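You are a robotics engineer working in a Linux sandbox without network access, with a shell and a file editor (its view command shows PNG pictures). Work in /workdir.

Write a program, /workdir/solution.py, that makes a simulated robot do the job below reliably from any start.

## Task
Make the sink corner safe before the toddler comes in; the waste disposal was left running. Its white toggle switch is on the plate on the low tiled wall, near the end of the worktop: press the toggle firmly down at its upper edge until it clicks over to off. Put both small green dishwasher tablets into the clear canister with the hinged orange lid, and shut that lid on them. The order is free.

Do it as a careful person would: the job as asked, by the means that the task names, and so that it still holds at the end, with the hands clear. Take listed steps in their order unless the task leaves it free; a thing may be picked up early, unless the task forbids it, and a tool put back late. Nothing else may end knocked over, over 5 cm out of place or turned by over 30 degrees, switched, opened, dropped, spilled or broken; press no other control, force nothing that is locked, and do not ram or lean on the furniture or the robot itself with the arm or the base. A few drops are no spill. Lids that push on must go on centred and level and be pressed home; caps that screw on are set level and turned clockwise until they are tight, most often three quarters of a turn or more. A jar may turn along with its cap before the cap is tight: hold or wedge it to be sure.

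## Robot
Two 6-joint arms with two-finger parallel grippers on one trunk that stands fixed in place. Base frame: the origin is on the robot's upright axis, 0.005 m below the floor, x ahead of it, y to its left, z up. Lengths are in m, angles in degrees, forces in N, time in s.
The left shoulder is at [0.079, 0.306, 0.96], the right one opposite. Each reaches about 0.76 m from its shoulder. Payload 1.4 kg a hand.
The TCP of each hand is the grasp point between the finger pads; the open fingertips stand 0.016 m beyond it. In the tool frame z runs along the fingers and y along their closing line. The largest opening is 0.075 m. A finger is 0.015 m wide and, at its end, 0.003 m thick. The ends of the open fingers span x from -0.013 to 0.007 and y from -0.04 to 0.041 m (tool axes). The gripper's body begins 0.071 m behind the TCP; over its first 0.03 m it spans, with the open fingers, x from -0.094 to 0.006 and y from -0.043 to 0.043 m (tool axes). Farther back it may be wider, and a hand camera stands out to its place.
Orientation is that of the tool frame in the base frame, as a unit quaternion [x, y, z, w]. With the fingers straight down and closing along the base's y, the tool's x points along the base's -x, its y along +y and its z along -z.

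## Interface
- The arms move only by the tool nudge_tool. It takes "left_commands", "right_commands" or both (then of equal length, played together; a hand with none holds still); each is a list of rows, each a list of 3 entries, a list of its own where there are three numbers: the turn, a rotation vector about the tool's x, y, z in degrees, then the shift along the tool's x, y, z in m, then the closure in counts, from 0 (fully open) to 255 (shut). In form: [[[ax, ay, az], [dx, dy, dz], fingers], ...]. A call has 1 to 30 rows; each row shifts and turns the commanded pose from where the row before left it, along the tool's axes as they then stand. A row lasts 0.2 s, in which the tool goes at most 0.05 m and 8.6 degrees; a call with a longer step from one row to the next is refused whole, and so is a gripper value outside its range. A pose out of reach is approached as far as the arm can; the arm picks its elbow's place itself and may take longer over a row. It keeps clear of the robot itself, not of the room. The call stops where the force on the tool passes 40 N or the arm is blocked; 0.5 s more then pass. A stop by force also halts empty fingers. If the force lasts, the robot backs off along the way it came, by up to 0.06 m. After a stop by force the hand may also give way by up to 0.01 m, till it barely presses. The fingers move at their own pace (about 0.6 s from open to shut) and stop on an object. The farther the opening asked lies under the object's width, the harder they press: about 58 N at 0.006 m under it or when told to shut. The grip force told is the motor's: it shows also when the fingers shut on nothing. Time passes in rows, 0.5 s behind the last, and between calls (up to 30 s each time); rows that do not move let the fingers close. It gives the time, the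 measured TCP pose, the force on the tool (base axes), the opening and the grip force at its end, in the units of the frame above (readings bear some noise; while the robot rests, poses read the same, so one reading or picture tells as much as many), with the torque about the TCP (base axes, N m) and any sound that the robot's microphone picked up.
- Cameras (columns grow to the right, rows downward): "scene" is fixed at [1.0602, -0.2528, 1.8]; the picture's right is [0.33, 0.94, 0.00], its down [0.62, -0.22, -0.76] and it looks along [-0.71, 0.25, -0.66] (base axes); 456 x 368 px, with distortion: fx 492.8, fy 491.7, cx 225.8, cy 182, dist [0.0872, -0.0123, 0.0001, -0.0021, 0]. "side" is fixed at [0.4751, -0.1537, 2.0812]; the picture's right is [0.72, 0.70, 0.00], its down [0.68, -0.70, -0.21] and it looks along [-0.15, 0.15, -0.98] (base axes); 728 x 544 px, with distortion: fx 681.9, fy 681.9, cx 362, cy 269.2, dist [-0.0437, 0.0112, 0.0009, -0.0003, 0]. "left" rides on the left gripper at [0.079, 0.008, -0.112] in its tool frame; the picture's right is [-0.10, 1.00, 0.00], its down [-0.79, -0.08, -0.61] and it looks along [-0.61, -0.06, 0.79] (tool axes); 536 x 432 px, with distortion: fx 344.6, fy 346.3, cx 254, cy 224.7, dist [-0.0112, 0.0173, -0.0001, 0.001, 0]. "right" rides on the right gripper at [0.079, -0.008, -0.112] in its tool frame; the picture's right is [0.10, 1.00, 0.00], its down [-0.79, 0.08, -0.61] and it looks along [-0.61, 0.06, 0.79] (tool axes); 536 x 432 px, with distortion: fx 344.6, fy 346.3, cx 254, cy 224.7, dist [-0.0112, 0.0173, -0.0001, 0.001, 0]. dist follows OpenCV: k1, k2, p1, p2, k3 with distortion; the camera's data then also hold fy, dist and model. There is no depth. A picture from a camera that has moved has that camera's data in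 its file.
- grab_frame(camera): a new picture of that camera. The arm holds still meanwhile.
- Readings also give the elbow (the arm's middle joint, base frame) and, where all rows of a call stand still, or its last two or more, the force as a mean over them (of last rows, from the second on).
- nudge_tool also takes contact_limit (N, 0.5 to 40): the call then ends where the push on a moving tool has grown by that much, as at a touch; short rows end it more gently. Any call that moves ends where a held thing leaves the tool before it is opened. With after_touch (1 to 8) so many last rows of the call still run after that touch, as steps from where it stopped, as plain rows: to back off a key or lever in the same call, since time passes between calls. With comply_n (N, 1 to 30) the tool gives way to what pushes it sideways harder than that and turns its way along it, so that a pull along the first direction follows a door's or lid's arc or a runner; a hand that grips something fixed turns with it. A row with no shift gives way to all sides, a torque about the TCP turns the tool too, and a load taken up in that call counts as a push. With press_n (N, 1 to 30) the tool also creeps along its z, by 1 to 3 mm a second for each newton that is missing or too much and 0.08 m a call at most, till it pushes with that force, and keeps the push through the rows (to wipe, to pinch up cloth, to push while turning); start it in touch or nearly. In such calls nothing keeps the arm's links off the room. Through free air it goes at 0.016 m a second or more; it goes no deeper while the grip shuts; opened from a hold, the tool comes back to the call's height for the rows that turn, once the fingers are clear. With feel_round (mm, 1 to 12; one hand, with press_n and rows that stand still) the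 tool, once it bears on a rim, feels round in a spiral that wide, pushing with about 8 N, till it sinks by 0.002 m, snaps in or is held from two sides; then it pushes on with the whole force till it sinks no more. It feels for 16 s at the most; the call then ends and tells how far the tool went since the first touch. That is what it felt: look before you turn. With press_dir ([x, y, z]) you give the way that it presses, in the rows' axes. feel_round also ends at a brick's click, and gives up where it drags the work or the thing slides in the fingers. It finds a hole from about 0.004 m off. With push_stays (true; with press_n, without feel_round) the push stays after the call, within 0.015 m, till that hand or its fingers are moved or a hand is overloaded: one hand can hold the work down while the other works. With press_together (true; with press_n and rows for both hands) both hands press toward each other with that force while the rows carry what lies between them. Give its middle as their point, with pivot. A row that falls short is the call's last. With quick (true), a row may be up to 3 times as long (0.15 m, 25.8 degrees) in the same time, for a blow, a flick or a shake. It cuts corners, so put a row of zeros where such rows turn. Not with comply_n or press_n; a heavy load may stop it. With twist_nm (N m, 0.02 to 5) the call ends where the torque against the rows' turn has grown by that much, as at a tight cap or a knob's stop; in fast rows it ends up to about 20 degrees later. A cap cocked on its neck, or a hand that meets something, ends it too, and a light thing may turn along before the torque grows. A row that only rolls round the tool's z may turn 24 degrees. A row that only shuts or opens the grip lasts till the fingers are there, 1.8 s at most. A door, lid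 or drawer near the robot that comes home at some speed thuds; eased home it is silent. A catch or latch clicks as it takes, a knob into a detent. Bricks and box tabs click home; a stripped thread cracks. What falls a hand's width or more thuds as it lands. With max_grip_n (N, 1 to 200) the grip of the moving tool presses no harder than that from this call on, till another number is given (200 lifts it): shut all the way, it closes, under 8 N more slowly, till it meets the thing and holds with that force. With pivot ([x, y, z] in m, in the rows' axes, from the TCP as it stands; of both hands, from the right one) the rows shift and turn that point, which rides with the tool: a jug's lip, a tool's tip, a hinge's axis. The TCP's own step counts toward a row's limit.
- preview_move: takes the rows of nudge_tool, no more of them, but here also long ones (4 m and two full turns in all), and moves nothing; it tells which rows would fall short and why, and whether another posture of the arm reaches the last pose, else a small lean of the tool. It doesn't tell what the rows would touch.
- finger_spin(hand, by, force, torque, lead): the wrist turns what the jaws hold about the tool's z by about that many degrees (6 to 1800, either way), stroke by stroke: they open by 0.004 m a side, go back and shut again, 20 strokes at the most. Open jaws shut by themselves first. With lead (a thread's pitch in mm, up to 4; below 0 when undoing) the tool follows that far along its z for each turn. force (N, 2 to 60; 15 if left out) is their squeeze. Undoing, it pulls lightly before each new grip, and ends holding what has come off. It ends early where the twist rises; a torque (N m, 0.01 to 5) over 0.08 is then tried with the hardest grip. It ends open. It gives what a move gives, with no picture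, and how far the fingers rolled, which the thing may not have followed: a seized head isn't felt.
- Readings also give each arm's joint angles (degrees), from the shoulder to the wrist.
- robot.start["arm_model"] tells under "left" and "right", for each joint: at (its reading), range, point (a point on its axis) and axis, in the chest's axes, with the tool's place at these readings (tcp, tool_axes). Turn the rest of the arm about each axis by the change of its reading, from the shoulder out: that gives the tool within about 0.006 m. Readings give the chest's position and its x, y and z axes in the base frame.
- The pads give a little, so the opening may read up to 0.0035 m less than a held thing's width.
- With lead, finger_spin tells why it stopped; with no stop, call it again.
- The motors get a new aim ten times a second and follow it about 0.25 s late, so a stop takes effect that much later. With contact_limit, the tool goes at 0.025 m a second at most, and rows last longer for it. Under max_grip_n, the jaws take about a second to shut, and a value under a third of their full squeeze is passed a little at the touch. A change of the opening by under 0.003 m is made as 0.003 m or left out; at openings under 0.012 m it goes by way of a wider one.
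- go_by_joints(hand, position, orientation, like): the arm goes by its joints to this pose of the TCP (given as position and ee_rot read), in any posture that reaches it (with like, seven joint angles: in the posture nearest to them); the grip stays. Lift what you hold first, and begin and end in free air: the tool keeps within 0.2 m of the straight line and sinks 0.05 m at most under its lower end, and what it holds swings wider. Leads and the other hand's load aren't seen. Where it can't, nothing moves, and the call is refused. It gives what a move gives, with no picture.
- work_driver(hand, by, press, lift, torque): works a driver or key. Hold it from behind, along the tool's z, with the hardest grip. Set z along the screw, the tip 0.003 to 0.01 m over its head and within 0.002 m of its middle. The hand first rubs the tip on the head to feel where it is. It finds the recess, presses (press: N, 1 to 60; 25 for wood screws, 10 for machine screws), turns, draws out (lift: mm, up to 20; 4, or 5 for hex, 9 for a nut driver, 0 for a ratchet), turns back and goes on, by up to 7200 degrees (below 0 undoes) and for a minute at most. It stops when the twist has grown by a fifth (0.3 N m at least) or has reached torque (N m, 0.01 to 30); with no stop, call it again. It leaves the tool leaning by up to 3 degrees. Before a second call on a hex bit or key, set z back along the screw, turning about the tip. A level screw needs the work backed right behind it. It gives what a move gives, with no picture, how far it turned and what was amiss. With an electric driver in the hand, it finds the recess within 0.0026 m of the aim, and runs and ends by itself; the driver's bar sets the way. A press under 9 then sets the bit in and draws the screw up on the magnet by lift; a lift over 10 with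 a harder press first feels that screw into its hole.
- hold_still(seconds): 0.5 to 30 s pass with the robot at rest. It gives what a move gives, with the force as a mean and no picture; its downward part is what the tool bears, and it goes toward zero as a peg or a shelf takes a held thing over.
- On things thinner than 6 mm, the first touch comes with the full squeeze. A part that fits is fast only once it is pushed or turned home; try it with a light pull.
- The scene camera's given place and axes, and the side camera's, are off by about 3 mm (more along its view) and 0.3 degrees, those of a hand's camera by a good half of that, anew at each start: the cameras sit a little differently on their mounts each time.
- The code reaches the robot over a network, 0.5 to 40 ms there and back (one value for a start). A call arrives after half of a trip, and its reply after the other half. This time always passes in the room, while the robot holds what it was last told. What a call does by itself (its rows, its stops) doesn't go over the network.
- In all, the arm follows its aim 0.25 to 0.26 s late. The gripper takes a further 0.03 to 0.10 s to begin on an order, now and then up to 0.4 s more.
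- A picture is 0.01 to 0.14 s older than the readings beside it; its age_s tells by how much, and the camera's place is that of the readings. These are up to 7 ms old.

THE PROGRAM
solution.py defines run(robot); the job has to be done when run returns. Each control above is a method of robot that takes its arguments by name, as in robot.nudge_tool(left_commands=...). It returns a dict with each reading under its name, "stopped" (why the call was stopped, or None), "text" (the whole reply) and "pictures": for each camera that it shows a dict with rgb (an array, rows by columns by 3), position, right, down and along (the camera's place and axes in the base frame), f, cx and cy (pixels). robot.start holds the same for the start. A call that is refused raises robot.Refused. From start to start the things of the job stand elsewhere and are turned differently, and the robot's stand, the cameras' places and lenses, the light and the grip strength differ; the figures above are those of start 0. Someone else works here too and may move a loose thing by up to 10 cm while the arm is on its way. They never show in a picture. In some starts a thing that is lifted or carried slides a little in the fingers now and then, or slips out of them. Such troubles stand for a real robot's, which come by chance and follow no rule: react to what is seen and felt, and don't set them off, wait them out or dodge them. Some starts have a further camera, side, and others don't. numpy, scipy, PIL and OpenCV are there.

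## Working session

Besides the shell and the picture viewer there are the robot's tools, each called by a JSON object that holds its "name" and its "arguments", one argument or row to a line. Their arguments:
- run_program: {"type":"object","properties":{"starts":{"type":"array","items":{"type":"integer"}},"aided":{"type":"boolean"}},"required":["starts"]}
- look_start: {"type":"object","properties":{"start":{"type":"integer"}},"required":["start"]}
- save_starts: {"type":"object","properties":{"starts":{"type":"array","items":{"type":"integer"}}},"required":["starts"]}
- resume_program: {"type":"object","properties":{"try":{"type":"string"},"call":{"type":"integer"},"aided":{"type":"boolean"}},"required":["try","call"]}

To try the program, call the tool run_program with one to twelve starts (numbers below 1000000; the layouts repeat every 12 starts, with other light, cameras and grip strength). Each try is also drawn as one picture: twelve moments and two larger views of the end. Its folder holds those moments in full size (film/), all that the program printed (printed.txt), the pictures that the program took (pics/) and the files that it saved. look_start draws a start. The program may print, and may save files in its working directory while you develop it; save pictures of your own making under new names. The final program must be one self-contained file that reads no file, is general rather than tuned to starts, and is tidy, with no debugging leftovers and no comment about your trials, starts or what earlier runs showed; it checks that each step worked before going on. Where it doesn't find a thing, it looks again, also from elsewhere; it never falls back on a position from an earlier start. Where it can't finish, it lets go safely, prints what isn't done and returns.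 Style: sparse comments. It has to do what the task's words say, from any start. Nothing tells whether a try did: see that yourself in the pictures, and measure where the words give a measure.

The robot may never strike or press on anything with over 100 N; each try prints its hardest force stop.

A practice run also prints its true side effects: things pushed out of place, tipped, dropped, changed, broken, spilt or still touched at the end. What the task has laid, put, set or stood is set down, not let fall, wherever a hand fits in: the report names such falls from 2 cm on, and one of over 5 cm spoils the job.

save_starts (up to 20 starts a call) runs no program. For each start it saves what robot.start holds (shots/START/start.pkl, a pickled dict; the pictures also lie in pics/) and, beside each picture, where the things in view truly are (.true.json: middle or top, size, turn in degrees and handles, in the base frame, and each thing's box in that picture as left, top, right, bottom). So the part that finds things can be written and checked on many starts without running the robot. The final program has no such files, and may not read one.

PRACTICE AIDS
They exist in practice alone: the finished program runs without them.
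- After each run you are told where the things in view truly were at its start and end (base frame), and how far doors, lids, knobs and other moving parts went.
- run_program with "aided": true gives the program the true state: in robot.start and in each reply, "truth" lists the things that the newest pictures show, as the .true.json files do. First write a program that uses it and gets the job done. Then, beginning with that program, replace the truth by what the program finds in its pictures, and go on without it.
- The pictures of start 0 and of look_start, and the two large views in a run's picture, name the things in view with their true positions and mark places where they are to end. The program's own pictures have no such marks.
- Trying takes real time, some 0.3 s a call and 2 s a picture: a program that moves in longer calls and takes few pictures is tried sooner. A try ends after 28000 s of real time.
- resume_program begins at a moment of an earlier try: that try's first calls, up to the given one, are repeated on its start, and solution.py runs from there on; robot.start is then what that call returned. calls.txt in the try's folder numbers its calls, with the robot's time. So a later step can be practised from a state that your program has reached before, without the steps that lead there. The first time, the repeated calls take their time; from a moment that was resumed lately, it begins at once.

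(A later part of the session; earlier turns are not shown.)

```bash
cd /workdir && cat src/f_space.py src/g_moves.py
```

```text
# ---------------------------------------------------------------- free space

TRUNK = [[-0.06, -0.42, 0.84, 0.175, 0.42, 0.9], [-0.07, -0.03, 0.9, 0, 0.03, 1.7], [-0.1, -0.1, 0, 0.1, 0.1, 0.9]]


def coordinates(frame, points):
    local = apply(inv(frame), points)
    return np.ascontiguousarray(np.moveaxis(local, -1, 0), np.float32)


class Gaps:
    """How far each ball of an arm stays from the things around it, for any array of postures."""

    def __init__(self, world, arm, q, width):
        self.world, self.arm = world, arm
        self.centres, radii = arm.balls(q, width)
        self.radii = np.float32(radii)
        self.in_room = apply(inv(world.where(ROOM)), self.centres)

    def furniture(self):
        return box_distance(self.in_room, FURNITURE) - self.radii

    def robot(self, parked=False):
        other = self.world.other(self.arm)
        centres, radii = other.balls(other.home if parked else self.world.posture(other), other.width)
        mine = self.centres[..., 1::2, :]
        apart = cdist(mine.reshape(-1, 3), centres[::3]) - radii[::3] - 0.02
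        nearest = np.minimum(apart.min(1).reshape(mine.shape[:-1]), box_distance(mine, TRUNK))
        return nearest - self.radii[1::2]

    def bowl(self):
        return BOWL.distance(*coordinates(self.world.where(CANISTER), self.centres)) - self.radii

    def walls(self):
        hollow = HOLLOW.distance(*coordinates(self.world.where(CANISTER), self.centres))
        return np.maximum(self.bowl(), -hollow - self.radii)

    def lid(self):
        return lid_distance(coordinates(self.world.lid, self.centres)) - self.radii

    def canister(self):
        return np.minimum(self.bowl(), self.lid())

    def tablets(self, but=None):
        gaps = [box_distance(apply(inv(tablet.place), self.in_room), [np.r_[-TABLET_HALF, TABLET_HALF]])
                for tablet in self.world.tablets if but is None or tablet.apart([but])]
        return np.min(gaps + [np.ones(self.centres.shape[:-1])], 0) - self.radii

    def things(self):
        """The least gap in the room; a held tablet also has to stay low over the worktop."""
        gaps = [self.furniture(), self.walls(), self.lid(), self.tablets()]
        if self.arm.held is not None:
            held = self.in_room[..., -8:, :].mean(-2, keepdims=True)
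            gaps += [brink_distance(held) + 0.03, TOP + 0.36 - held[..., 2]]
        return np.concatenate(gaps, -1).min(-1)


class Route:
    """A way through joint space that keeps a margin, which may shrink toward ends that lie closer."""
    WEIGHTS = np.array([1, 1, 0.8, 0.5, 0.4, 0.2])

    def __init__(self, world, arm, goal, width):
        self.world, self.arm, self.width = world, arm, width
        self.ends = np.array([np.clip(world.posture(arm), arm.low, arm.high), goal])
        self.end_gaps = self.clearance(self.ends)

    def clearance(self, q):
        gaps = Gaps(self.world, self.arm, q, self.width)
        return np.min([gaps.things(), gaps.robot().min(-1), self.arm.wrist_ahead(q) - 0.05], 0)

    def find(self):
        if self.end_gaps[1] < 0:
            raise NoWay(f"no room for the {self.arm.name} arm where it is to go")
        for self.margin, tries in ((0.045, 200), (0.028, 300), (0.015, 500), (0.007, 1000)):
            path = list(self.ends) if self.free(*self.ends) else self.explore(tries)
            if path:
                path = self.shorten(path)
                return path if self.arm.held is None else self.lower(path)
        raise NoWay(f"no free way for the {self.arm.name} arm")

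    def free(self, a, b):
        q = np.linspace(a, b, int(np.abs(b - a) @ self.WEIGHTS / 0.03) + 2)
        return self.spare(q, self.margin).min() >= 0

    def spare(self, q, most):
        away = np.abs(q[..., None, :] - self.ends) @ self.WEIGHTS
        return self.clearance(q) - np.minimum(most, (self.end_gaps - 0.004 + 1.5 * self.margin * away).min(-1))

    def explore(self, tries):
        trees = [[[end]] for end in self.ends]

        def nearest(tree, q):
            return min(tree, key=lambda path: np.abs(path[-1] - q) @ self.WEIGHTS)

        for k in range(tries):
            grown, other = trees[k % 2], trees[1 - k % 2]
            around = self.ends[0] + RNG.random() * (self.ends[1] - self.ends[0])
            aim = np.clip(RNG.normal(around, RNG.uniform(0.1, 0.9)), self.arm.low + 0.05, self.arm.high - 0.05)
            path = nearest(grown, aim)
            step = aim - path[-1]
            q = path[-1] + step * min(1, RNG.uniform(0.15, 0.7) / np.abs(step).max())
            if self.free(path[-1], q):
                grown.append(path + [q])
                rest = nearest(other, q)
                if self.free(q, rest[-1]):
                    return (grown[-1] + rest[::-1])[::-1 if k % 2 else 1]
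        return None

    def shorten(self, path):
        for _ in range(60):
            i, j = np.sort(RNG.integers(0, len(path) - 1, 2))
            a, b = (path[k] + (path[k + 1] - path[k]) * np.clip(RNG.uniform(-0.3, 1.3), 0, 1) for k in (i, j))
            if i < j and self.free(a, b):
                path = path[:i + 1] + [a, b] + path[j + 1:]

    def drop_risk(self, T):
        """Grows with the length of a carry, its height and its nearness to the worktop's brink."""
        held = at(inv(self.world.where(ROOM)) @ T @ self.arm.held)
        bounce = 0.01 + 0.6 * np.abs(held[..., 2] - TOP)
        risk = bounce + np.exp(-np.maximum(brink_distance(held), 0) / bounce)
        return np.sum(risk[..., 1:] * np.hypot(norm(np.diff(held, axis=-2), axis=-1), 0.004), -1)

    def lower(self, path):
        length = np.r_[0, np.cumsum(np.abs(np.diff(path, axis=0)) @ self.WEIGHTS + 1e-9)]
        share = np.linspace(0, 1, 40)
        q = np.transpose([np.interp(share * length[-1], length, joint) for joint in path.T])
        slack, spare = np.minimum(self.arm.slack(q) - 0.01, 0.1), np.minimum(self.spare(q, 0.03), 0) - 1e-4
        for _ in range(50):
            middle, span = RNG.uniform([0, 0.1], [1, 0.5], (80, 1, 2)).transpose(2, 0, 1)
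            bump = np.exp(-((share - middle) / span) ** 2) * np.tanh(10 * share * (1 - share))
            T = pose(bump[..., None] * RNG.normal(0, RNG.uniform(0.005, 0.03), (80, 1, 3))) @ self.arm.forward(q)
            gain = self.drop_risk(self.arm.forward(q)) - self.drop_risk(T)
            trials = self.arm.inverse(T[np.argsort(-gain)[:max(1, (gain > 0).sum()):2]])
            good = ((self.arm.slack(trials) >= slack) & (self.spare(trials, 0.03) >= spare)).all(1)
            if good.any() and gain.max() > 0:
                q = trials[good.argmax()]
        return q


# ---------------------------------------------------------------- manoeuvres

ANY_AIM = [(0.8, 3.6), (-1.4, 1.4), (-2.0, 2.0)]
PINCH = np.array([-0.002, 0, 0.009])
HANDLE = np.array([0, 0.016, 0.0095])


def strain(value, easy, limit):
    """0 where all values of a candidate are easy, 1 where the worst is at its limit."""
    return np.maximum((easy - value) / (easy - limit), 0).reshape(len(value), -1).max(1)


def line(T, way, count):
    """Poses that lead from T + way to T."""
    return pose(np.linspace(1, 0, count)[:, None] * way[:, None]) @ T[:, None]


def leaning(yaw, tilt, dip):
    """Fingers down, turned about the vertical, tilted about their closing line, and that line dipped."""
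    return turn(Z, yaw) @ turn(X, dip) @ turn(Y, np.pi - tilt)


def fingertips(width):
    return [(x, y, 0.016) for x in (-0.006, 0.004) for y in (-width / 2, width / 2)]


def release_width(arm):
    return 2 * np.abs(arm.held[1, :3]) @ TABLET_HALF + 0.012


def held_lean(arm, T):
    return np.arccos(np.clip(T[:, -1, 2, :3] @ arm.held_up, -1, 1))


class Manoeuvre:
    """A short row of tool poses with free parameters, which are chosen to strain no limit."""
    width = 0.0

    def __init__(self, world, arm, ranges):
        self.world, self.arm = world, arm
        self.low, self.high = np.transpose(ranges)
        self.choose(self.low, self.high, 70)
        self.possible = self.cost < 8

    def choose(self, low, high, rounds):
        x = RNG.uniform(low, high, (6000, len(low)))
        cost = self.costs(x)
        order = np.argsort(cost)[:70]
        x, cost = x[order], cost[order]
        for _ in range(rounds):
            good = RNG.choice(np.argsort(cost)[:12], len(x))
            step = RNG.uniform(0.3, 0.9, (len(x), 1)) * (x[good] - x + RNG.permutation(x) - RNG.permutation(x))
            trial = np.clip(x + step * (RNG.random(x.shape) < 0.9), (low + x) / 2, (high + x) / 2)
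            trial_cost = self.costs(trial)
            x, cost = np.where((trial_cost < cost)[:, None], trial, x), np.minimum(trial_cost, cost)
        self.choice, self.cost = x[[cost.argmin()]], cost.min()

    def revise(self):
        """Adapts the choice a little to the newest estimate of the world, and tells whether it will still do."""
        if self.costs(self.choice)[0] > self.cost + 0.2:
            leeway = 0.05 * (self.high - self.low)
            self.choose(*np.clip(self.choice + [-leeway, leeway], self.low, self.high), 25)
        return self.cost < 16

    def costs(self, x):
        T = self.poses(*x.T)
        q = self.arm.inverse(T)
        slack = self.arm.slack(q).min(1)
        cost = 1e6 - slack
        k = np.flatnonzero(slack > 0)[:600]
        if len(k):
            gaps = Gaps(self.world, self.arm, q[k], self.width)
            strains = np.array([strain(slack[k], 0.2, 0), strain(gaps.robot(parked=True), 0.03, 0),
                                strain(self.arm.wrist_ahead(q[k]), 0.1, 0.06), *self.strains(T[k], gaps, *x[k].T)])
            cost[k] = np.sum(strains ** 2 + 50 * np.maximum(strains - 1, 0), 0)
        return cost

    @property
    def path(self):
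        """The chosen poses, by the newest estimate of the world."""
        return self.poses(*self.choice.T)[0]

    def sight_strain(self, T, target):
        eye = at(T @ self.arm.mount)
        local = coordinates(self.world.lid, np.linspace(eye, target, 14, axis=1))
        return np.minimum(strain(lid_distance(local), 0.025, -0.01), 1)


class Park(Manoeuvre):
    """Folds the arm up over its base."""
    width = OPEN

    def __init__(self, world, arm):
        super().__init__(world, arm, FOLDED[:, None] + np.outer([1.1, 0.5, 0.4, 0.5, 0.5, 0.1], [-1, 1]))

    def poses(self, *joints):
        return self.arm.forward(np.transpose(joints))[:, None]

    def strains(self, T, gaps, *joints):
        return [strain(gaps.furniture(), 0.09, 0.02), strain(gaps.canister(), 0.09, 0.02),
                strain(norm(np.transpose(joints) - FOLDED, axis=1), 0, 2)]


class Look(Manoeuvre):
    """Points the hand's camera at a target, from about the given direction and distance."""

    def __init__(self, world, arm, target, direction, distance):
        self.target, self.direction, self.distance = target, unit(direction), distance
        self.width = arm.width if arm.held is not None else OPEN
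        super().__init__(world, arm, ANY_AIM + [(0.9 * distance, 0.65)])

    def poses(self, pitch, yaw, roll, distance):
        local = apply(self.arm.mount, distance[:, None] * unit([0, -0.24, 1]))
        return self.arm.aimed(self.target, np.c_[pitch, yaw, roll], local)[:, None]

    def strains(self, T, gaps, pitch, yaw, roll, distance):
        direction = unit(at(T @ self.arm.mount) - self.target)
        return [strain(gaps.things(), 0.065, 0.02), strain(norm(direction - self.direction, axis=-1), 0, 1.3),
                strain(distance, self.distance, 0.8), strain(np.abs(np.c_[yaw, roll]), 0, 5),
                self.sight_strain(T[:, 0], self.target)]


class Flick(Manoeuvre):
    """Brings the shut fingertips over the toggle and down through its handle."""

    def __init__(self, world, arm):
        super().__init__(world, arm, ANY_AIM + [(0, 0.012)])

    def poses(self, pitch, yaw, roll, overlap):
        handle = apply(self.world.where(ROOM), HANDLE)
        T = self.arm.aimed(handle, np.c_[pitch, yaw, roll], TIP - overlap[:, None] * Z)
        above = shift(0, 0, 0.022) @ T
        return np.stack([above @ shift(0, 0, -0.05), above, T, shift(0, 0, -0.03) @ T], 1)

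    def strains(self, T, gaps, pitch, yaw, roll, overlap):
        furniture = gaps.furniture()
        return [strain(furniture[..., BODY], 0.03, 0.008), strain(furniture[..., FINGERS], 0.007, 0.002),
                strain(gaps.canister(), 0.04, 0.01), strain(overlap, 0.007, -0.003),
                strain(-T[:, 0, 2, 2], 0.45, -0.5), strain(-T[:, 0, 2, 2], 0.6, 1.2)]


class Grasp(Manoeuvre):
    """Lowers the open fingers round a tablet."""
    width = 0.056

    def __init__(self, world, arm, tablet):
        self.tablet = tablet
        super().__init__(world, arm, [(-4, 4), (-0.5, 1.45), (-0.2, 0.2), (-0.008, 0.008), (-0.8, 1.1)])

    def poses(self, yaw, tilt, dip, along, approach):
        room, place = self.world.where(ROOM), self.tablet.place
        T = pose(self.tablet.spot) @ turn(Z, self.tablet.yaw + yaw) @ shift(along, 0, 0)
        way = 0.065 * (T @ turn(-Y, approach))[:, :3, 2]
        T = T @ leaning(0, tilt, dip) @ pose(-PINCH)
        tips = apply(T, fingertips(self.width))
        cloth = np.interp(mat_distance(tips), [0.012, 0.024], [MAT[5] + 0.001, TOP])
        ground = np.maximum(cloth, apply(place, TABLET_CORNERS)[:, 2].min())
        T[:, 2, 3] += (ground + 0.003 - tips[..., 2]).max(1)
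        return room @ line(T, way, 4)

    def strains(self, T, gaps, yaw, tilt, dip, along, approach):
        target = self.world.where(ROOM) @ self.tablet.place
        breadth = 2 * np.abs(T[:, 0, :3, 1] @ target[:3, :3]) @ TABLET_HALF
        depth = apply(target, TABLET_CORNERS)[:, 2].max() - apply(T[:, -1], fingertips(0))[..., 2].min(1)
        furniture = gaps.furniture()
        return [strain(furniture[..., BODY], 0.02, 0.003), strain(furniture[..., FINGERS], -0.001, -0.006),
                strain(gaps.canister(), 0.02, 0.002),
                strain(gaps.tablets(but=self.tablet), 0.008, -0.004), strain(breadth, 0.026, 0.062),
                strain(np.abs(wrap(yaw, np.pi / 2)), 0, 0.5), strain(np.abs(dip), 0, 0.25),
                strain(np.abs(along), 0, 0.012), strain(np.abs(tilt - 0.45), 0, 1.6),
                strain(np.abs(approach - tilt), 0, 1.5), self.sight_strain(T[:, 0], at(target)),
                strain(self.steepness(T), 0.3, -0.8), strain(depth, 0.013, 0.003),
                strain(brink_distance(apply(inv(self.world.where(ROOM)), at(T))), 0.03, -0.12)]

    def lifted(self):
        """A free pose a little higher up, if possible farther from the worktop's brink."""
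        room, spot = self.world.where(ROOM), self.tablet.spot
        inward = np.clip([END + 0.08 - spot[0], spot[1] + 0.08 - FRONT, 0], 0, 0.03) * [1, -1, 0]
        back = apply(inv(room), at(self.path[0])) - apply(inv(room), at(self.path[-1]))
        for way in (inward, 0, 0.5 * back + inward, 0.5 * back):
            T = pose(room[:3, :3] @ (way * (X + Y) + 0.038 * Z)) @ self.path[-1]
            q = self.arm.inverse(T)
            if self.arm.slack(q) > 0.03 and Gaps(self.world, self.arm, q, self.arm.width).things() > 0.014:
                return T
        return self.path[0]

    def steepness(self, T):
        """The sine of the angle at which the hand's camera looks down on the tablet."""
        return unit(at(T @ self.arm.mount) - apply(self.world.where(ROOM), self.tablet.spot))[..., 2]


class Deposit(Manoeuvre):
    """Lowers the held tablet to the canister's floor."""

    def __init__(self, world, arm):
        self.width = release_width(arm)
        super().__init__(world, arm, [(1.9, 3.6), *ANY_AIM[1:], (-0.04, 0.04), (-0.04, 0.04), (0.002, 0.036),
                                      (-1, 1), (-1, 1)])

    def poses(self, pitch, yaw, roll, x, y, height, slant_x, slant_y):
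        middle = apply(self.world.where(CANISTER), np.c_[x, y, FLOOR + THICK / 2 + height])
        T = self.arm.aimed(middle, np.c_[pitch, yaw, roll], at(self.arm.held))
        return line(T, (0.12 - height[:, None]) * at(shift(slant_x, slant_y, 1)), 7)

    def strains(self, T, gaps, pitch, yaw, roll, x, y, height, slant_x, slant_y):
        across, along, up = coordinates(self.world.where(CANISTER), gaps.centres)
        outward = HOLLOW.outline(across, along)
        within = beyond(np.maximum(-outward, outward - 0.045), up) - gaps.radii
        return [strain(within, 0.015, 0.002), strain(gaps.lid(), 0.025, 0.002),
                strain(gaps.furniture()[..., BODY], 0.03, 0.008), strain(gaps.tablets(), 0.01, -0.008),
                strain(held_lean(self.arm, T), 0, 1.1), strain(height, 0.002, 0.036), strain(height, 0.01, 0.036),
                strain(up - gaps.radii - FLOOR, 0.002, -0.002), strain(np.hypot(slant_x, slant_y), 0, 3)]


class SetDown(Manoeuvre):
    """Lays the held tablet on the bare worktop, where the taker gets at it well."""

    def __init__(self, world, arm, taker):
        self.taker, self.width = taker, release_width(arm)
        super().__init__(world, arm, [(1.4, 3.6), *ANY_AIM[1:], (END, 0.15), (0.05, FRONT)])

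    def poses(self, pitch, yaw, roll, x, y):
        ground = apply(self.world.where(ROOM), at(shift(x, y, TOP + 0.002)))
        T = self.arm.aimed(ground, np.c_[pitch, yaw, roll], at(self.arm.held))
        lowest = np.r_[apply(self.arm.held, TABLET_CORNERS), fingertips(self.width)]
        T[:, 2, 3] += ground[:, 2] - apply(T, lowest)[..., 2].min(1)
        return line(T, at(shift(0, 0 * x, 0.05)), 3)

    def strains(self, T, gaps, pitch, yaw, roll, x, y):
        spot = at(T[:, -1] @ self.arm.held)
        toward = (self.taker.base - spot) * [1, 1, 0]
        access = np.linspace(spot, spot + 0.15 * unit(toward) + 0.1 * Z, 4, axis=1)
        bowl, lid = (coordinates(frame, access) for frame in self.world.frames(CANISTER, self.world.state))
        free = np.minimum(BOWL.distance(*bowl), lid_distance(lid))
        return [strain(gaps.furniture()[..., BODY], 0.02, 0.004), strain(gaps.furniture(), 0.001, -0.002),
                strain(gaps.canister(), 0.025, 0.005), strain(gaps.tablets(), 0.04, 0.005),
                strain(brink_distance(np.c_[x, y]), 0.06, 0.02), strain(norm(toward, axis=1), 0.5, 0.68),
                strain(free, 0.08, 0.02), strain(held_lean(self.arm, T), 0, 0.9),
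                strain(mat_distance(np.c_[x, y, 0 * x]), 0.06, 0.025)]


class Swing(Manoeuvre):
    """Leads the shut fingertips round the hinge, behind the lid, clear of the pump that follows it."""

    def __init__(self, world, arm):
        super().__init__(world, arm, 2 * ANY_AIM + [(-0.058, 0.058), (0.06, 0.15), (0.5, 0.9)])

    def poses(self, *values):
        x, radius, last = (v[:, None] for v in values[6:])
        first = self.world.lid_angle
        share = np.linspace(0, 1, 7)
        angle = (first + 0.04 / radius) * (1 - share) + (last * first / WIDE_OPEN + 0.016 / radius) * share
        tip = at(self.world.where(CANISTER) @ lid_pose(angle) @ shift(x, -radius, 0))
        aims = np.linspace(np.transpose(values[:3]), np.transpose(values[3:6]), len(share), axis=1)
        return self.arm.aimed(tip, aims)

    def strains(self, T, gaps, *values):
        across, radius, last = values[6:]
        hinge = self.world.where(CANISTER) @ lid_pose(0)
        x, y, z = coordinates(hinge, gaps.centres)
        _, tip_y, tip_z = coordinates(hinge, apply(T, TIP))
        reach = np.hypot(y, z)
        behind = reach * wrap(np.arctan2(z, -y) - np.arctan2(tip_z, -tip_y)[..., None])
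        outline = np.minimum(LID[0].outline(x, -reach), LID[2].outline(x, -reach))
        swept = beyond(outline, behind) - gaps.radii
        pump = np.minimum(beyond(np.abs(x) - 0.022, reach - 0.119),
                          beyond(np.abs(x) - 0.045, np.abs(reach - 0.101) - 0.01)) - gaps.radii
        overlap = -np.minimum(LID[0].outline(across, -radius), np.maximum(np.abs(across) - 0.021, radius - 0.154))
        swivel = np.abs(np.subtract(values[:3], values[3:6])).T
        return [strain(gaps.furniture(), 0.03, 0.008), strain(gaps.bowl(), 0.025, 0.006),
                strain(gaps.lid()[:, 0], 0.018, 0.005), strain(swept[..., BODY], 0.015, -0.002),
                strain(swept[..., FINGERS], -0.008, -0.025), strain(pump, 0.012, -0.002),
                strain(overlap, 0.018, 0.004), strain(last, 0.6, 1), strain(swivel, 0, 4)]


class Press(Manoeuvre):
    """Sets the shut fingertips on the lid's front, between its buttons."""

    def __init__(self, world, arm):
        super().__init__(world, arm, [(1.7, 3.6), *ANY_AIM[1:], (-0.055, 0.055), (0.06, 0.122)])

    def poses(self, pitch, yaw, roll, x, radius):
        lid = self.world.where(CANISTER) @ lid_pose(np.linspace(self.world.lid_angle, 0, 4))
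        tip = at(lid @ shift(x[:, None], -radius[:, None], np.array([0.05, 0.03, 0.02, 0.017])))
        return self.arm.aimed(tip, np.c_[pitch, yaw, roll][:, None])

    def strains(self, T, gaps, pitch, yaw, roll, x, radius):
        lid = self.world.where(CANISTER) @ lid_pose(np.linspace(self.world.lid_angle, 0, 4))
        local = coordinates(lid, gaps.centres)
        controls = np.min([part.distance(*local) for part in LID[5:]], 0) - gaps.radii
        return [strain(gaps.furniture(), 0.03, 0.008), strain(controls, 0.018, 0.005),
                strain((LID[0].distance(*local) - gaps.radii)[..., BODY], 0.025, 0.006),
                strain(-LID[1].outline(x, -radius), 0.013, 0.003), strain(radius, 0.11, 0),
                strain(-T[:, 0, 2, 2], 0.8, 0)]
```

```bash
cd /workdir && cat src/h_driver.py
```

```text
# ---------------------------------------------------------------- driving the robot

STIFFNESS = np.array([80, 80, 80, 10, 10, 10])
GRIP_FORCE = 25


class Driver:
    """Moves the arms by the world's estimate of where they truly are, and takes pictures."""

    def __init__(self, robot):
        self.robot = robot
        self.arms = {name: Arm(name, robot.start) for name in ("left", "right")}
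        self.world = World(self.arms)
        self.fixed = [name for name in ("scene", "side") if name in robot.start["pictures"]]
        self.clicks = self.stops = 0

    def view(self, camera):
        return View(camera, self.robot.grab_frame(camera=camera)["pictures"][camera], self.arms)

    def order(self, arm, control, **arguments):
        try:
            reply = control(**arguments)
        except self.robot.Refused as refusal:
            raise Trouble(f"a move was refused: {refusal}") from refusal
        before = arm.read
        for each in self.arms.values():
            each.update(reply)
        self.world.arm_moved(arm, np.abs(arm.read - before).max())
        self.clicks += "click" in str(reply.get("heard", ""))
        self.stops += bool(reply["stopped"])
        return reply

    def send(self, arm, aims, **options):
        """Commands the motors through these joint values, one row each."""
        closure = round(255 * (1 - np.clip(arm.opening / OPEN, 0, 1)))
        aims = np.clip(aims, arm.low, arm.high)
        poses = arm.forward(aims)
        steps = inv(np.r_[[arm.command], poses[:-1]]) @ poses
        options[arm.name + "_commands"] = [[(turn_of(T) / DEG).tolist(), at(T).tolist(), closure] for T in steps]
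        reply = self.order(arm, self.robot.nudge_tool, max_grip_n=GRIP_FORCE, **options)
        arm.command, arm.aim = poses[-1], aims[-1]
        if reply["stopped"] or any("as far as the arm can" in key for key in reply):
            self.relax(arm)
            raise Trouble(f"the {arm.name} arm did not get there: {reply['stopped'] or 'out of reach'}")

    def relax(self, arm):
        """Makes the pose at which the arm stands the commanded one."""
        arm.command, arm.aim, arm.trim = arm.read_pose, arm.read, 0
        self.order(arm, self.robot.go_by_joints, hand=arm.name, **arm.reading)

    def legs(self, arm, postures, stride, rows):
        """Cuts a way into legs that ease in and out, by at most the stride a row."""
        corners = np.r_[[arm.aim], np.clip(postures - self.world.joint_error(arm) + arm.trim, arm.low, arm.high)]
        q = np.linspace(corners[:-1], corners[1:], 30, axis=1).reshape(-1, 6)
        T = arm.forward(q)
        steps = inv(T[:-1]) @ T[1:]
        angles = np.maximum(norm(turn_of(steps), axis=1), np.abs(np.diff(q, axis=0)).max(1))
        length = np.r_[0, np.cumsum(np.maximum(norm(at(steps), axis=1), angles / 3) / stride + 1e-9)]
        marks = np.linspace(0, length[-1], int(length[-1] / rows) + 2)
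        for first, last in zip(marks, marks[1:]):
            ticks = np.arange(1, np.ceil(last - first) + 4)
            pace = np.minimum(np.minimum(ticks, ticks[::-1]), 4)
            done = first + (last - first) * np.cumsum(pace) / pace.sum()
            yield np.transpose([np.interp(done, length, joint) for joint in q.T])

    def follow(self, arm, postures, stride):
        for aims in self.legs(arm, postures, stride, 26):
            self.send(arm, aims)

    def rest(self, arm, rows=2):
        self.send(arm, [arm.aim] * rows)

    def grip(self, arm, opening):
        if opening != arm.opening:
            arm.opening = opening
            self.rest(arm, 3)

    def shut_fingers(self, arm):
        opening = arm.opening
        self.grip(arm, 0)
        if arm.width > 0.0025:
            self.grip(arm, opening or OPEN)
            self.glide(arm, self.world.tool(arm) @ shift(0, 0, -0.05))
            raise Trouble(f"something was between the {arm.name} fingers")

    def travel(self, arm, posture):
        """Goes round all that is known, and between the legs makes sure that nothing has changed."""
        world = self.world
        path = Route(world, arm, posture, max(arm.width, arm.opening)).find()
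        arm.trim = 0
        for aims in self.legs(arm, path[1:], 0.025 if arm.held is None else 0.016, 7):
            near = Gaps(world, arm, aims + world.joint_error(arm), arm.width).canister().min() < 0.09
            if near and world.canister_moved(self.view("scene")):
                raise Trouble("the canister has moved")
            self.send(arm, aims)
            if arm.lag > 0.04:
                self.stops += 1
                self.send(arm, aims[::-1])
                raise Trouble(f"something is in the {arm.name} arm's way")
            arm.check_hold()
        self.rest(arm)

    def glide(self, arm, T, stride=0.008):
        """Goes straight to a nearby pose."""
        way = inv(T) @ self.world.tool(arm)
        share = np.linspace(0.8, 0, 5)[:, None]
        self.follow(arm, arm.inverse(T @ pose(share * at(way)) @ turn(share * turn_of(way))), stride)

    def settle(self, arm, T, tolerance=0.0015):
        """Makes up for sag and friction till the tool stands at the pose, and tells whether it stands free."""
        for _ in range(5):
            miss = inv(self.world.tool(arm)) @ T
            if norm(at(miss)) < tolerance and norm(turn_of(miss)) < 12 * tolerance:
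                break
            if norm(at(miss)) > 0.025:
                raise Trouble(f"something holds the {arm.name} hand back")
            correction = 0.7 * (arm.inverse(T) - self.world.posture(arm))
            arm.trim = arm.trim + correction
            self.send(arm, arm.aim + np.outer([0.5, 1], correction))
            if arm.lag > 0.022:
                arm.trim = 0
                self.glide(arm, T)
                return False
        return True

    def reach(self, arm, T, tolerance=0.0015):
        self.glide(arm, T)
        return self.settle(arm, T, tolerance)

    def bear_down(self, arm, T, most, depth):
        """Presses down at the pose ever harder, till something clicks or the tool has sunk by the depth.

        The joints are wound up so that the push stays upright; before that counts as a block, press_n takes over.
        """
        q, clicks = arm.inverse(T), self.clicks
        heights = apply(arm.forward(q + 1e-4 * np.eye(6)), TIP)[:, 2]
        give = (apply(T, TIP)[2] - heights) / 1e-4 / STIFFNESS
        for force in np.arange(0, most, 1.5):
            wound_up = norm(turn_of(inv(T) @ arm.command)) > 28 * DEG
            if wound_up:
                self.send(arm, [arm.aim] * 8, press_n=float(force), press_dir=(-T[2, :3]).tolist())
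            else:
                self.follow(arm, np.array([q + force * give]), 0.01)
            if self.clicks > clicks or (apply(T, TIP) - apply(self.world.tool(arm), TIP))[2] > depth:
                break
        if wound_up:
            self.relax(arm)
```

```bash
cd /workdir && cat src/i_job.py
```

```text
# ---------------------------------------------------------------- the job

ANY_LID_ANGLE = np.linspace(0, WIDE_OPEN, 9)
SHUT = 1.5 * DEG
THROW = 0.018


class Job(Driver):

    def __init__(self, robot):
        super().__init__(robot)
        self.working = None
        self.calibrated = set()
        self.misses = dict.fromkeys(self.arms.values(), 0)
        self.mirages = []
        self.toggle_pushed = self.disposal_off = self.tablets_in = self.lid_shut = False

    def best(self, manoeuvre, what):
        plans = [manoeuvre(self.world, arm) for arm in self.arms.values()]
        plan = min(plans, key=lambda p: p.cost + 0.15 * (p.arm is not self.working))
        if not plan.possible:
            raise Trouble(f"no hand gets at {what}")
        return plan

    def go(self, arm, T):
        """Only one arm is out over the worktop at a time."""
        if self.working not in (None, arm):
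            self.fold(self.working)
        self.working = arm
        self.travel(arm, arm.inverse(T))

    def fold(self, arm):
        if Gaps(self.world, arm, arm.home, OPEN).things() < 0.06:
            arm.home = arm.inverse(Park(self.world, arm).path[0])
        self.travel(arm, arm.home)

    def park(self):
        for arm in sorted(self.arms.values(), key=lambda arm: arm is not self.working):
            self.fold(arm)
        self.working = None

    def look(self, arm, spot, direction, distance):
        """Points a hand's camera at a spot of the room, if there is a place for that."""
        room = self.world.where(ROOM)
        plan = Look(self.world, arm, apply(room, spot), room[:3, :3] @ direction, distance)
        if not plan.possible:
            return False
        try:
            self.go(arm, plan.path[0])
        except NoWay:
            return False
        if arm.held is None:
            self.grip(arm, OPEN)
        return True

    def observe(self, arm):
        """Takes in all cameras, and tells whether they show the canister."""
        views = [self.view(name) for name in self.fixed + [arm.name]]
        self.world.see_room(views[-1:])
        found = self.world.see_canister(views)
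        if arm.held is None and not self.tablets_in:
            self.world.see_tablets(views)
        return found

    def find_canister(self, arm):
        for direction in ((-1, 0.3, 1.2), (-0.3, 1, 1.2), (-1, -0.6, 1.2), (0, 0, 1)):
            self.look(arm, self.world["canister"][:3] + 0.03 * Z, direction, 0.36)
            if self.observe(arm):
                return
            self.world.lid_angles = ANY_LID_ANGLE
        raise Trouble("the canister is not in sight")

    def find_corner(self):
        views = [View(name, self.robot.start["pictures"][name], self.arms) for name in self.fixed]
        for share in (0.45, 0.42, 0.38, 0.34, 0.3):
            if self.world.believe(self.world.find_room(views), 30, share):
                self.world.see_canister(views)
                return
            views = [self.view(name) for name in self.fixed]
        raise Trouble("the sink corner is not in sight")

    def calibrate(self, arm):
        """Learns the joints' errors from pictures of the tiled wall."""
        good = 0
        for direction in ((-1, 1, 1), (-0.1, 1, 0.4), (-0.4, 1, 1.4), (-1, 1, 0.3), (0.2, 1, 0.8)):
            good += self.look(arm, (0, 0, -0.04), direction, 0.33) and self.world.see_room([self.view(arm.name)])
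            if good == 2:
                self.calibrated.add(arm)
                return
        raise Trouble(f"the {arm.name} camera does not find the wall")

    def get_ready(self):
        self.park()
        self.world.see_canister([self.view(name) for name in self.fixed])
        for arm in self.arms.values():
            if arm not in self.calibrated:
                self.calibrate(arm)

    def check_toggle(self, arm):
        self.grip(arm, OPEN)
        view = self.view(arm.name)
        self.world.see_room([view])
        self.disposal_off = self.world.toggle_down(view) > (-0.05 if self.clicks else 0.1) and self.toggle_pushed
        return self.disposal_off

    def push_toggle(self, flick):
        arm = flick.arm
        self.shut_fingers(arm)
        self.reach(arm, flick.path[1])
        self.world.see_room([self.view(arm.name)])
        self.settle(arm, flick.path[1])
        self.toggle_pushed = True
        self.bear_down(arm, flick.path[2], 30, THROW)

    def switch_off(self):
        flick = self.best(Flick, "the switch")
        arm = flick.arm
        self.go(arm, flick.path[0])
        if self.check_toggle(arm):
            return
        try:
            self.push_toggle(flick)
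        except Trouble as trouble:
            print(f"push_toggle: {trouble}")
        here = self.world.tool(arm)
        slipped = (here - flick.path[2])[2, 3] < -THROW
        self.glide(arm, pose(0.03 * self.world.where(ROOM)[:3, 1]) @ here if slipped else flick.path[1])
        self.glide(arm, flick.path[0])
        if not self.check_toggle(arm):
            raise Trouble("the toggle did not click over")

    def survey(self):
        """Looks from place to place till a loose tablet is found or both are known to be stored."""
        world = self.world
        canister = world["canister"][:3] + FLOOR * Z
        places = [(canister, (0, 0, 1)), ((0, 0.47, TOP), (-0.3, 0.5, 1)), ((0, 0.15, TOP), (-0.5, 0, 1)),
                  ((0.2, 0.45, TOP), (-0.5, 0.5, 1)), (canister, (-1, 0, 1))]
        for choose in (min, max, min):
            for spot, direction in places:
                if len(world.tablets) >= 2 or world.loose():
                    return
                point = apply(world.where(ROOM), spot)
                arm = choose(self.arms.values(), key=lambda arm: norm(arm.base - point))
                if self.look(arm, spot, RNG.normal(direction, 0.15), 0.3):
                    self.observe(arm)

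    def deposit_cost(self, arm):
        held = arm.held, arm.held_up
        arm.take(leaning(0, 0.5, 0) @ pose(-PINCH), pose())
        cost = Deposit(self.world, arm).cost
        arm.held, arm.held_up = held
        return cost

    def doubt(self, tablet):
        """How often a close look has found nothing at the tablet's spot."""
        return sum(not tablet.apart([mirage]) for mirage in self.mirages)

    def pick(self):
        onward = {arm: min(self.deposit_cost(arm), 2) + self.misses[arm] for arm in self.arms.values()}
        grasps = [Grasp(self.world, arm, tablet) for tablet in self.world.loose() for arm in onward]
        grasp = min(grasps, key=lambda g: (not g.possible, g.cost + onward[g.arm] + 3 * self.doubt(g.tablet)))
        if not grasp.possible:
            raise Trouble("no hand gets at a tablet")
        arm, tablet = grasp.arm, grasp.tablet
        self.misses[arm] += 1
        self.go(arm, grasp.path[0])
        self.grip(arm, grasp.width)
        try:
            self.home_in(grasp)
            self.grip(arm, 0)
            self.rest(arm)
            if not arm.gripping:
                raise Trouble("the fingers missed the tablet")
        except Trouble:
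            self.grip(arm, grasp.width)
            self.glide(arm, grasp.path[0])
            raise
        arm.take(self.world.tool(arm), self.world.where(ROOM) @ tablet.place)
        self.world.tablets.remove(tablet)
        self.misses[arm] = 0
        self.glide(arm, grasp.lifted())

    def home_in(self, grasp):
        """Goes down round the tablet stage by stage; where the camera is too low to tell, it touches down."""
        arm, world = grasp.arm, self.world
        self.settle(arm, grasp.path[0], 0.003)
        views = [self.view(name) for name in self.fixed + [arm.name]]
        world.see_room(views[-1:])
        world.see_canister(views)
        view, free = views[-1], True
        for stage in (-2, -1, -1, -1):
            steepness = grasp.steepness(world.tool(arm))
            seen = steepness > 0.1 and world.track(grasp.tablet, view)
            if not seen and steepness > 0.25 and stage == -2:
                world.tablets.remove(grasp.tablet)
                self.mirages.append(grasp.tablet)
                raise Trouble("the tablet is not where it was seen")
            if not grasp.revise():
                raise Trouble("the tablet does not lie as expected")
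            if norm(at(grasp.path[-1] - world.tool(arm))) < (0.004 if free else 0.009):
                break
            free = self.reach(arm, grasp.path[stage], 0.002)
            view = self.view(arm.name)
        tips = apply(inv(world.where(ROOM)) @ grasp.path[-1], fingertips(grasp.width))
        if not seen and mat_distance(tips).min() > 0.012:
            self.glide(arm, shift(0, 0, -0.01) @ grasp.path[-1])

    def lay_down(self, plan):
        arm, path = plan.arm, plan.path
        try:
            self.settle(arm, path[0], 0.002)
            self.reach(arm, path[len(path) // 2])
            self.glide(arm, path[-1], 0.005)
            arm.check_hold()
            place = inv(self.world.where(ROOM)) @ self.world.tool(arm) @ arm.held
            fall = place[2, 3] - THICK / 2 - self.world.ground(at(place))[0]
            if fall > 0.043:
                raise Trouble("the hand does not get down far enough")
            arm.held = None
            self.grip(arm, max(plan.width, arm.width + 0.01))
            place[2, 3] -= fall
            self.world.tablets.append(Tablet(at(place), np.arctan2(place[1, 0], place[0, 0])))
        finally:
            self.glide(arm, path[0])
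        self.grip(arm, 0.06)

    def carry(self, arm):
        arm.check_hold()
        plan = Deposit(self.world, arm)
        other = self.world.other(arm)
        if plan.cost > 2 and self.deposit_cost(other) + self.misses[other] < min(plan.cost - 1, 8):
            plan = min(plan, SetDown(self.world, arm, other), key=lambda p: p.cost)
        if not plan.possible:
            raise Trouble("no hand gets into the canister")
        entry = plan.path[0]
        self.go(arm, entry)
        if not self.observe(arm):
            self.find_canister(arm)
            self.go(arm, plan.path[0])
        if norm(at(plan.path[0] - entry)) > 0.015 or not plan.revise():
            raise Trouble("the canister has moved")
        self.lay_down(plan)
        if isinstance(plan, SetDown):
            self.misses[other] += 1
            self.misses[arm] = self.misses[other] + 1

    def store_tablets(self):
        for _ in range(8):
            arm = self.working or self.arms["left"]
            arm.check_hold()
            if arm.held is None:
                self.observe(arm)
                self.survey()
                self.tablets_in = len(self.world.stored()) >= 2 and all(map(self.doubt, self.world.loose()))
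                if self.tablets_in or not self.world.loose():
                    return
                self.pick()
            self.carry(self.working)
        raise Trouble("the tablets do not stay in the canister")

    def approach_lid(self, plan):
        entry = plan.path[0]
        self.shut_fingers(plan.arm)
        self.go(plan.arm, entry)
        self.observe(plan.arm)
        if norm(at(plan.path[0] - entry)) > 0.012:
            raise Trouble("the canister has moved")

    def swing_lid(self):
        swing = self.best(Swing, "the back of the lid")
        arm = swing.arm
        self.approach_lid(swing)
        self.settle(arm, swing.path[0], 0.002)
        self.world.lid_angles = ANY_LID_ANGLE
        self.follow(arm, arm.inverse(swing.path), 0.006)
        self.rest(arm, 5)
        self.observe(arm)

    def press_lid(self):
        press = self.best(Press, "the top of the lid")
        arm = press.arm
        self.approach_lid(press)
        try:
            self.reach(arm, press.path[1], 0.002)
            self.glide(arm, press.path[2])
            self.bear_down(arm, press.path[3], 26, -0.001)
        finally:
            self.glide(arm, shift(0, 0, 0.04) @ press.path[3])

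    def shut_lid(self):
        for move, above in ((self.swing_lid, 45 * DEG), (self.press_lid, SHUT)):
            if self.world.lid_angle > above:
                move()
                self.find_canister(self.working)
            if self.world.lid_angle > above:
                raise Trouble("the lid is not down")
        self.lid_shut = True

    def let_go(self):
        arm = self.working
        if arm and arm.held is not None:
            arm.check_hold()
            plan = SetDown(self.world, arm, arm)
            if not plan.possible:
                raise Trouble("there is no place to set the tablet down")
            self.go(arm, plan.path[0])
            self.lay_down(plan)

    def persist(self, step, tries):
        """Tries a step till it works, but no more than once after several stops by force."""
        for _ in range(tries):
            try:
                step()
                return True
            except (Trouble, np.linalg.LinAlgError) as trouble:
                print(f"{step.__name__}: {trouble}")
            if self.stops >= 3:
                break
        return False


def run(robot):
    job = Job(robot)
    if job.persist(job.find_corner, 1) and job.persist(job.get_ready, 4):
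        job.persist(job.switch_off, 3)
        job.persist(job.store_tablets, 12)
        if job.persist(job.let_go, 3):
            if job.world.stored():
                job.persist(job.shut_lid, 6)
            if not job.disposal_off:
                job.persist(job.switch_off, 3)
            job.persist(job.park, 4)
    for done, complaint in ((job.disposal_off, "the waste disposal is not switched off"),
                            (job.tablets_in, "the tablets are not both in the canister"),
                            (job.lid_shut, "the lid is not shut")):
        if not done:
            print("Not done:", complaint)
```

```bash
cd /workdir && ls dev && cat dev/m.py dev/rd.py && cat runs/022_start592646/printed.txt | tail -20 && ls runs/022_start592646/pics | tr '\n' ' ' && cat dev/watch.py dev/shim.py dev/noside.py dev/upset.py dev/cfg.py
```

```text
ba.py
base0.py
build.py
cal4.pkl
cfg.py
chk.py
core0.py
data.py
dry.py
ed.py
exp1.py
exp2.py
exp3.py
fit_lid.py
fit_lid2.py
handshape.py
lid_items.pkl
logs.py
m.py
moved.py
noside.py
o2.py
ortho.py
play_010_start0.pkl
play_010_start19.pkl
play_010_start5.pkl
rd.py
reg.py
replay.py
shim.py
show.py
sol.py
t_5.py
t_60.py
t_can.py
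t_carry.py
t_cover.py
t_false.py
t_green.py
t_hand.py
t_lag.py
t_lag2.py
t_p2.py
t_park.py
t_plan.py
t_play.py
t_play2.py
t_play3.py
t_relay.py
t_room.py
t_show.py
t_slab.py
t_start.py
t_tab.py
t_tog.py
t_touch.py
upset.py
vis0.py
wall.py
watch.py
import sys;sys.path.insert(0,'/workdir/dev')
import data,numpy as np
from PIL import Image
d=sys.argv[1];n=int(sys.argv[2])
data.montage([np.array(Image.open(f'/workdir/runs/{d}/pics/{f}.png').convert('RGB')) for f in sys.argv[3:]],n,'/workdir/pics/a.png')
import pickle,sys
L=pickle.load(open(f'/workdir/runs/{sys.argv[1]}/log.pkl','rb'))
for k in range(int(sys.argv[2]),int(sys.argv[3])+1):
    n,kw,r=L[k]
    if n!='nudge_tool': continue
    h=[x for x in kw if x.endswith('commands')][0].split('_')[0]
    print(k,r['t'],h,len(kw[h+'_commands']),r[h+'_position'],r[h+'_joint angles'],r[h+'_wrist_force'],r[h+'_width'],(r['stopped'] or '')[:int(sys.argv[4]) if len(sys.argv)>4 else 30],{a:b for a,b in r.items() if a not in L[0][2] and 'mean' not in a and 'allow' not in a})
   heard 74 click
store_tablets: the hand does not get down far enough
store_tablets: the hand does not get down far enough
   heard 252 thud
000_left.json 000_left.png 000_right.json 000_right.png 000_scene.json 000_scene.png 000_side.json 000_side.png 011_scene.json 011_scene.png 015_scene.json 015_scene.png 017_scene.json 017_scene.png 020_left.json 020_left.png 021_scene.json 021_scene.png 023_scene.json 023_scene.png 025_scene.json 025_scene.png 027_scene.json 027_scene.png 029_scene.json 029_scene.png 031_scene.json 031_scene.png 033_scene.json 033_scene.png 035_scene.json 035_scene.png 038_left.json 038_left.png 039_scene.json 039_scene.png 041_scene.json 041_scene.png 052_right.json 052_right.png 056_scene.json 056_scene.png 059_right.json 059_right.png 060_scene.json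 060_scene.png 062_scene.json 062_scene.png 064_scene.json 064_scene.png 069_right.json 069_right.png 077_right.json 077_right.png 092_right.json 092_right.png 093_scene.json 093_scene.png 094_right.json 094_right.png 097_scene.json 097_scene.png 099_scene.json 099_scene.png 101_scene.json 101_scene.png 106_scene.json 106_scene.png 108_scene.json 108_scene.png 113_scene.json 113_scene.png 114_right.json 114_right.png 118_right.json 118_right.png 126_right.json 126_right.png 131_right.json 131_right.png 136_scene.json 136_scene.png 138_scene.json 138_scene.png 140_scene.json 140_scene.png 142_scene.json 142_scene.png 144_scene.json 144_scene.png 146_scene.json 146_scene.png 148_scene.json 148_scene.png 151_scene.json 151_scene.png 152_right.json 152_right.png 164_scene.json 164_scene.png 165_right.json 165_right.png 166_scene.json 166_scene.png 168_scene.json 168_scene.png 170_scene.json 170_scene.png 172_scene.json 172_scene.png 174_scene.json 174_scene.png 176_scene.json 176_scene.png 180_scene.json 180_scene.png 181_right.json 181_right.png 185_right.json 185_right.png 192_right.json 192_right.png 197_scene.json 197_scene.png 199_scene.json 199_scene.png 201_scene.json 201_scene.png 203_scene.json 203_scene.png 205_scene.json 205_scene.png 207_scene.json 207_scene.png 209_scene.json 209_scene.png 211_scene.json 211_scene.png 213_scene.json 213_scene.png 216_scene.json 216_scene.png 217_right.json 217_right.png 226_scene.json 226_scene.png 229_scene.json 229_scene.png 230_right.json 230_right.png 243_scene.json 243_scene.png 246_scene.json 246_scene.png 247_right.json 247_right.png 257_scene.json 257_scene.png 258_right.json 258_right.png 260_scene.json 260_scene.png 263_scene.json 263_scene.png 265_scene.json 265_scene.png 268_scene.json 268_scene.png 269_right.json 269_right.png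 275_scene.json 275_scene.png 276_right.json 276_right.png 277_scene.json 277_scene.png 279_scene.json 279_scene.png 283_scene.json 283_scene.png 284_right.json 284_right.png 
import functools
_run = run
OUT = []; JOB = []
def note(*a): OUT.append('%3d %5.0f ' % (len(SPY.log) - 1, SPY.t) + ' '.join(str(x) for x in a))
def hook(cls, name, after):
    f = getattr(cls, name)
    @functools.wraps(f)
    def g(*a, **k):
        r = f(*a, **k); after(r, *a, **k); return r
    setattr(cls, name, g)
mm = lambda v: (np.array(v) * 1e3).round(0).astype(int).tolist()
def true_room():
    sw = SPY.truth['disposal switch'][0]
    return pose(sw['pivot']) @ turn(Z, np.arctan2(sw['axis'][1], sw['axis'][0]))
def on_believe(r, w, fit, *a):
    s = '%s %s sup %.0f sh %.2f sur %.0f %s' % (fit.thing.name, 'ok' if r else 'NO', fit.support, fit.share, fit.surprise, fit.matched.round())
    if fit.thing is CANISTER:
        s += ' at %s yaw %.0f lid %.1f' % (mm(w['canister'][:3]), w['canister'][3] / DEG, w.lid_angle / DEG)
        if 'vacuum canister' in SPY.truth: s += ' err %s truelid %s' % (mm(apply(w.where(CANISTER), [0, 0, -.044]) - SPY.truth['vacuum canister'][0]['centre']), SPY.truth['vacuum canister lid'][0]['now'])
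    if fit.thing.name == 'tablet':
        a = JOB[0].working; s += ' at %s in tool %s' % (mm(w['tablet'][:3]), mm(at(inv(w.tool(a)) @ w.where(fit.thing))))
    note('  see', s)
hook(Job, '__init__', lambda r, j, robot: JOB.append(j))
hook(World, 'believe', on_believe)
hook(World, 'fit_tablet', lambda r, w, v, spot: note('    tablet?', v.name, mm(r.state[w.slots['tablet']][:3]), 'sup %.0f sh %.2f up %d' % (r.support, r.share, r.thing.rest[2, 2])))
hook(World, 'toggle_down', lambda r, *a: note('toggle %.2f' % r))
def on_plan(r, m, *a):
    x = m.choice; T = m.poses(*x.T); q = m.arm.inverse(T)
    st = np.array([strain(m.arm.slack(q).min(1), .2, 0), *m.strains(T, Gaps(m.world, m.arm, q, m.width), *x.T)]).ravel()
    if type(m) is not Look or m.cost > 2: note('plan', type(m).__name__, m.arm.name, '%.1f' % min(m.cost, 99), *([x[0].round(3).tolist(), st] if m.cost < 99 else []))
hook(Manoeuvre, '__init__', on_plan)
hook(Route, 'find', lambda r, s: s.margin < .04 and note('route', s.arm.name, mm(s.end_gaps), mm(s.margin), len(r)))
hook(Driver, 'settle', lambda r, j, arm, T, *a: note('  settled', mm(at(j.world.tool(arm) - T)), 'trim', np.array(arm.trim) / DEG))
def on_grip(r, j, arm, o):
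    s = ''
    if 'dishwasher tablet' in SPY.truth:
        p = min((apply(inv(j.world.tool(arm)), t['centre']) for t in SPY.truth['dishwasher tablet']), key=norm)
        if norm(p) < .05: s = 'true tablet in tool %s' % mm(p)
    note('  grip', arm.name, mm(o), '%.1f' % (arm.width * 1e3), s)
hook(Driver, 'grip', on_grip)
hook(Job, 'observe', lambda r, j, arm: (note('observed', r, 'loose', [mm(t.spot) for t in j.world.loose()], 'stored', [mm(t.spot) for t in j.world.stored()]), arm.held is not None and on_grip(0, j, arm, 0)))
_print = print
def print(*a): note('PRINT', *a); _print(*a)
def run(robot):
    global SPY
    SPY = Spy(robot)
    try: _run(SPY)
    finally:
        pickle.dump(SPY.log, open('log.pkl', 'wb')); open('notes.txt', 'w').write('\n'.join(OUT) + '\n')


import pickle, time
np.set_printoptions(precision=1, suppress=True, linewidth=200)
class Spy:
    def __init__(s, robot):
        s.r = robot; s.start = robot.start; s.Refused = robot.Refused; s.log = []; s.truth = {}; s.t = 0; s.note('start', {}, robot.start)
    def note(s, name, kw, r):
        d = {k: v for k, v in r.items() if k != 'pictures'}
        d['pictures'] = {c: {k: v for k, v in p.items() if k != 'rgb'} for c, p in r.get('pictures', {}).items()}
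        s.log.append((name, kw, d)); s.t = r.get('t', s.t)
        for n in {o['name'] for o in r.get('truth', [])}: s.truth[n] = [o for o in r['truth'] if o['name'] == n]
        if name == 'nudge_tool': s.last = r
        if r.get('heard'): print('   heard', len(s.log) - 1, r['heard'])
        return r
    def __getattr__(s, name):
        return lambda **kw: s.note(name, kw, getattr(s.r, name)(**kw))

_run3 = run
def run(robot):
    robot.start['pictures'].pop('side', None); _run3(robot)

# dev only: my own stand-ins for slips and moved things, and a missing side camera
_run2 = run
def run(robot):
    seed = int(abs(robot.start['pictures']['scene']['position'][0]) * 1e4); R = np.random.default_rng(seed)
    if NOSIDE: robot.start['pictures'].pop('side', None)
    left = {'slip': SLIPS, 'tab': TABS, 'can': CANS}; wait = [R.integers(0, 3)]
    _send = Driver.send
    def send(j, arm, aims, **o):
        _send(j, arm, aims, **o)
        if arm.held is not None and arm.gripping and left['slip']:
            wait[0] -= 1
            if wait[0] < 0:
                left['slip'] -= 1; wait[0] = R.integers(0, 4)
                note('UPSET slip at', mm(at(inv(j.world.where(ROOM)) @ j.world.tool(arm))))
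                arm.opening = .05; _send(j, arm, [arm.aim] * 3); arm.opening = 0; _send(j, arm, [arm.aim] * 5)
    Driver.send = send
    def offset(): a = R.uniform(0, 7); return R.uniform(.03, .1) * np.array([np.cos(a), np.sin(a), 0])
    _pick = Job.pick
    def pick(j):
        if left['tab']:
            left['tab'] -= 1
            for t in j.world.loose():
                s = t.spot + offset()
                while brink_distance(s) < .02 or BOWL.outline(*apply(inv(upright(j.world['canister'])), s)[:2]) < .03: s = t.spot + offset()
                note('UPSET tablet', mm(t.spot), mm(s)); t.spot = s
        _pick(j)
    Job.pick = pick
    for nm in ('carry', 'swing_lid'):
        def wrap_(f):
            def g(j, *a):
                if left['can'] and R.random() < .6:
                    left['can'] -= 1; d = offset(); note('UPSET canister', mm(d))
                    for t in j.world.stored(): t.spot = t.spot + d
                    j.world.state[j.world.slots['canister'][:3]] += d
                f(j, *a)
            return g
        setattr(Job, nm, wrap_(getattr(Job, nm)))
    _run2(robot)
NOSIDE, SLIPS, TABS, CANS = True, 0, 0, 3
```

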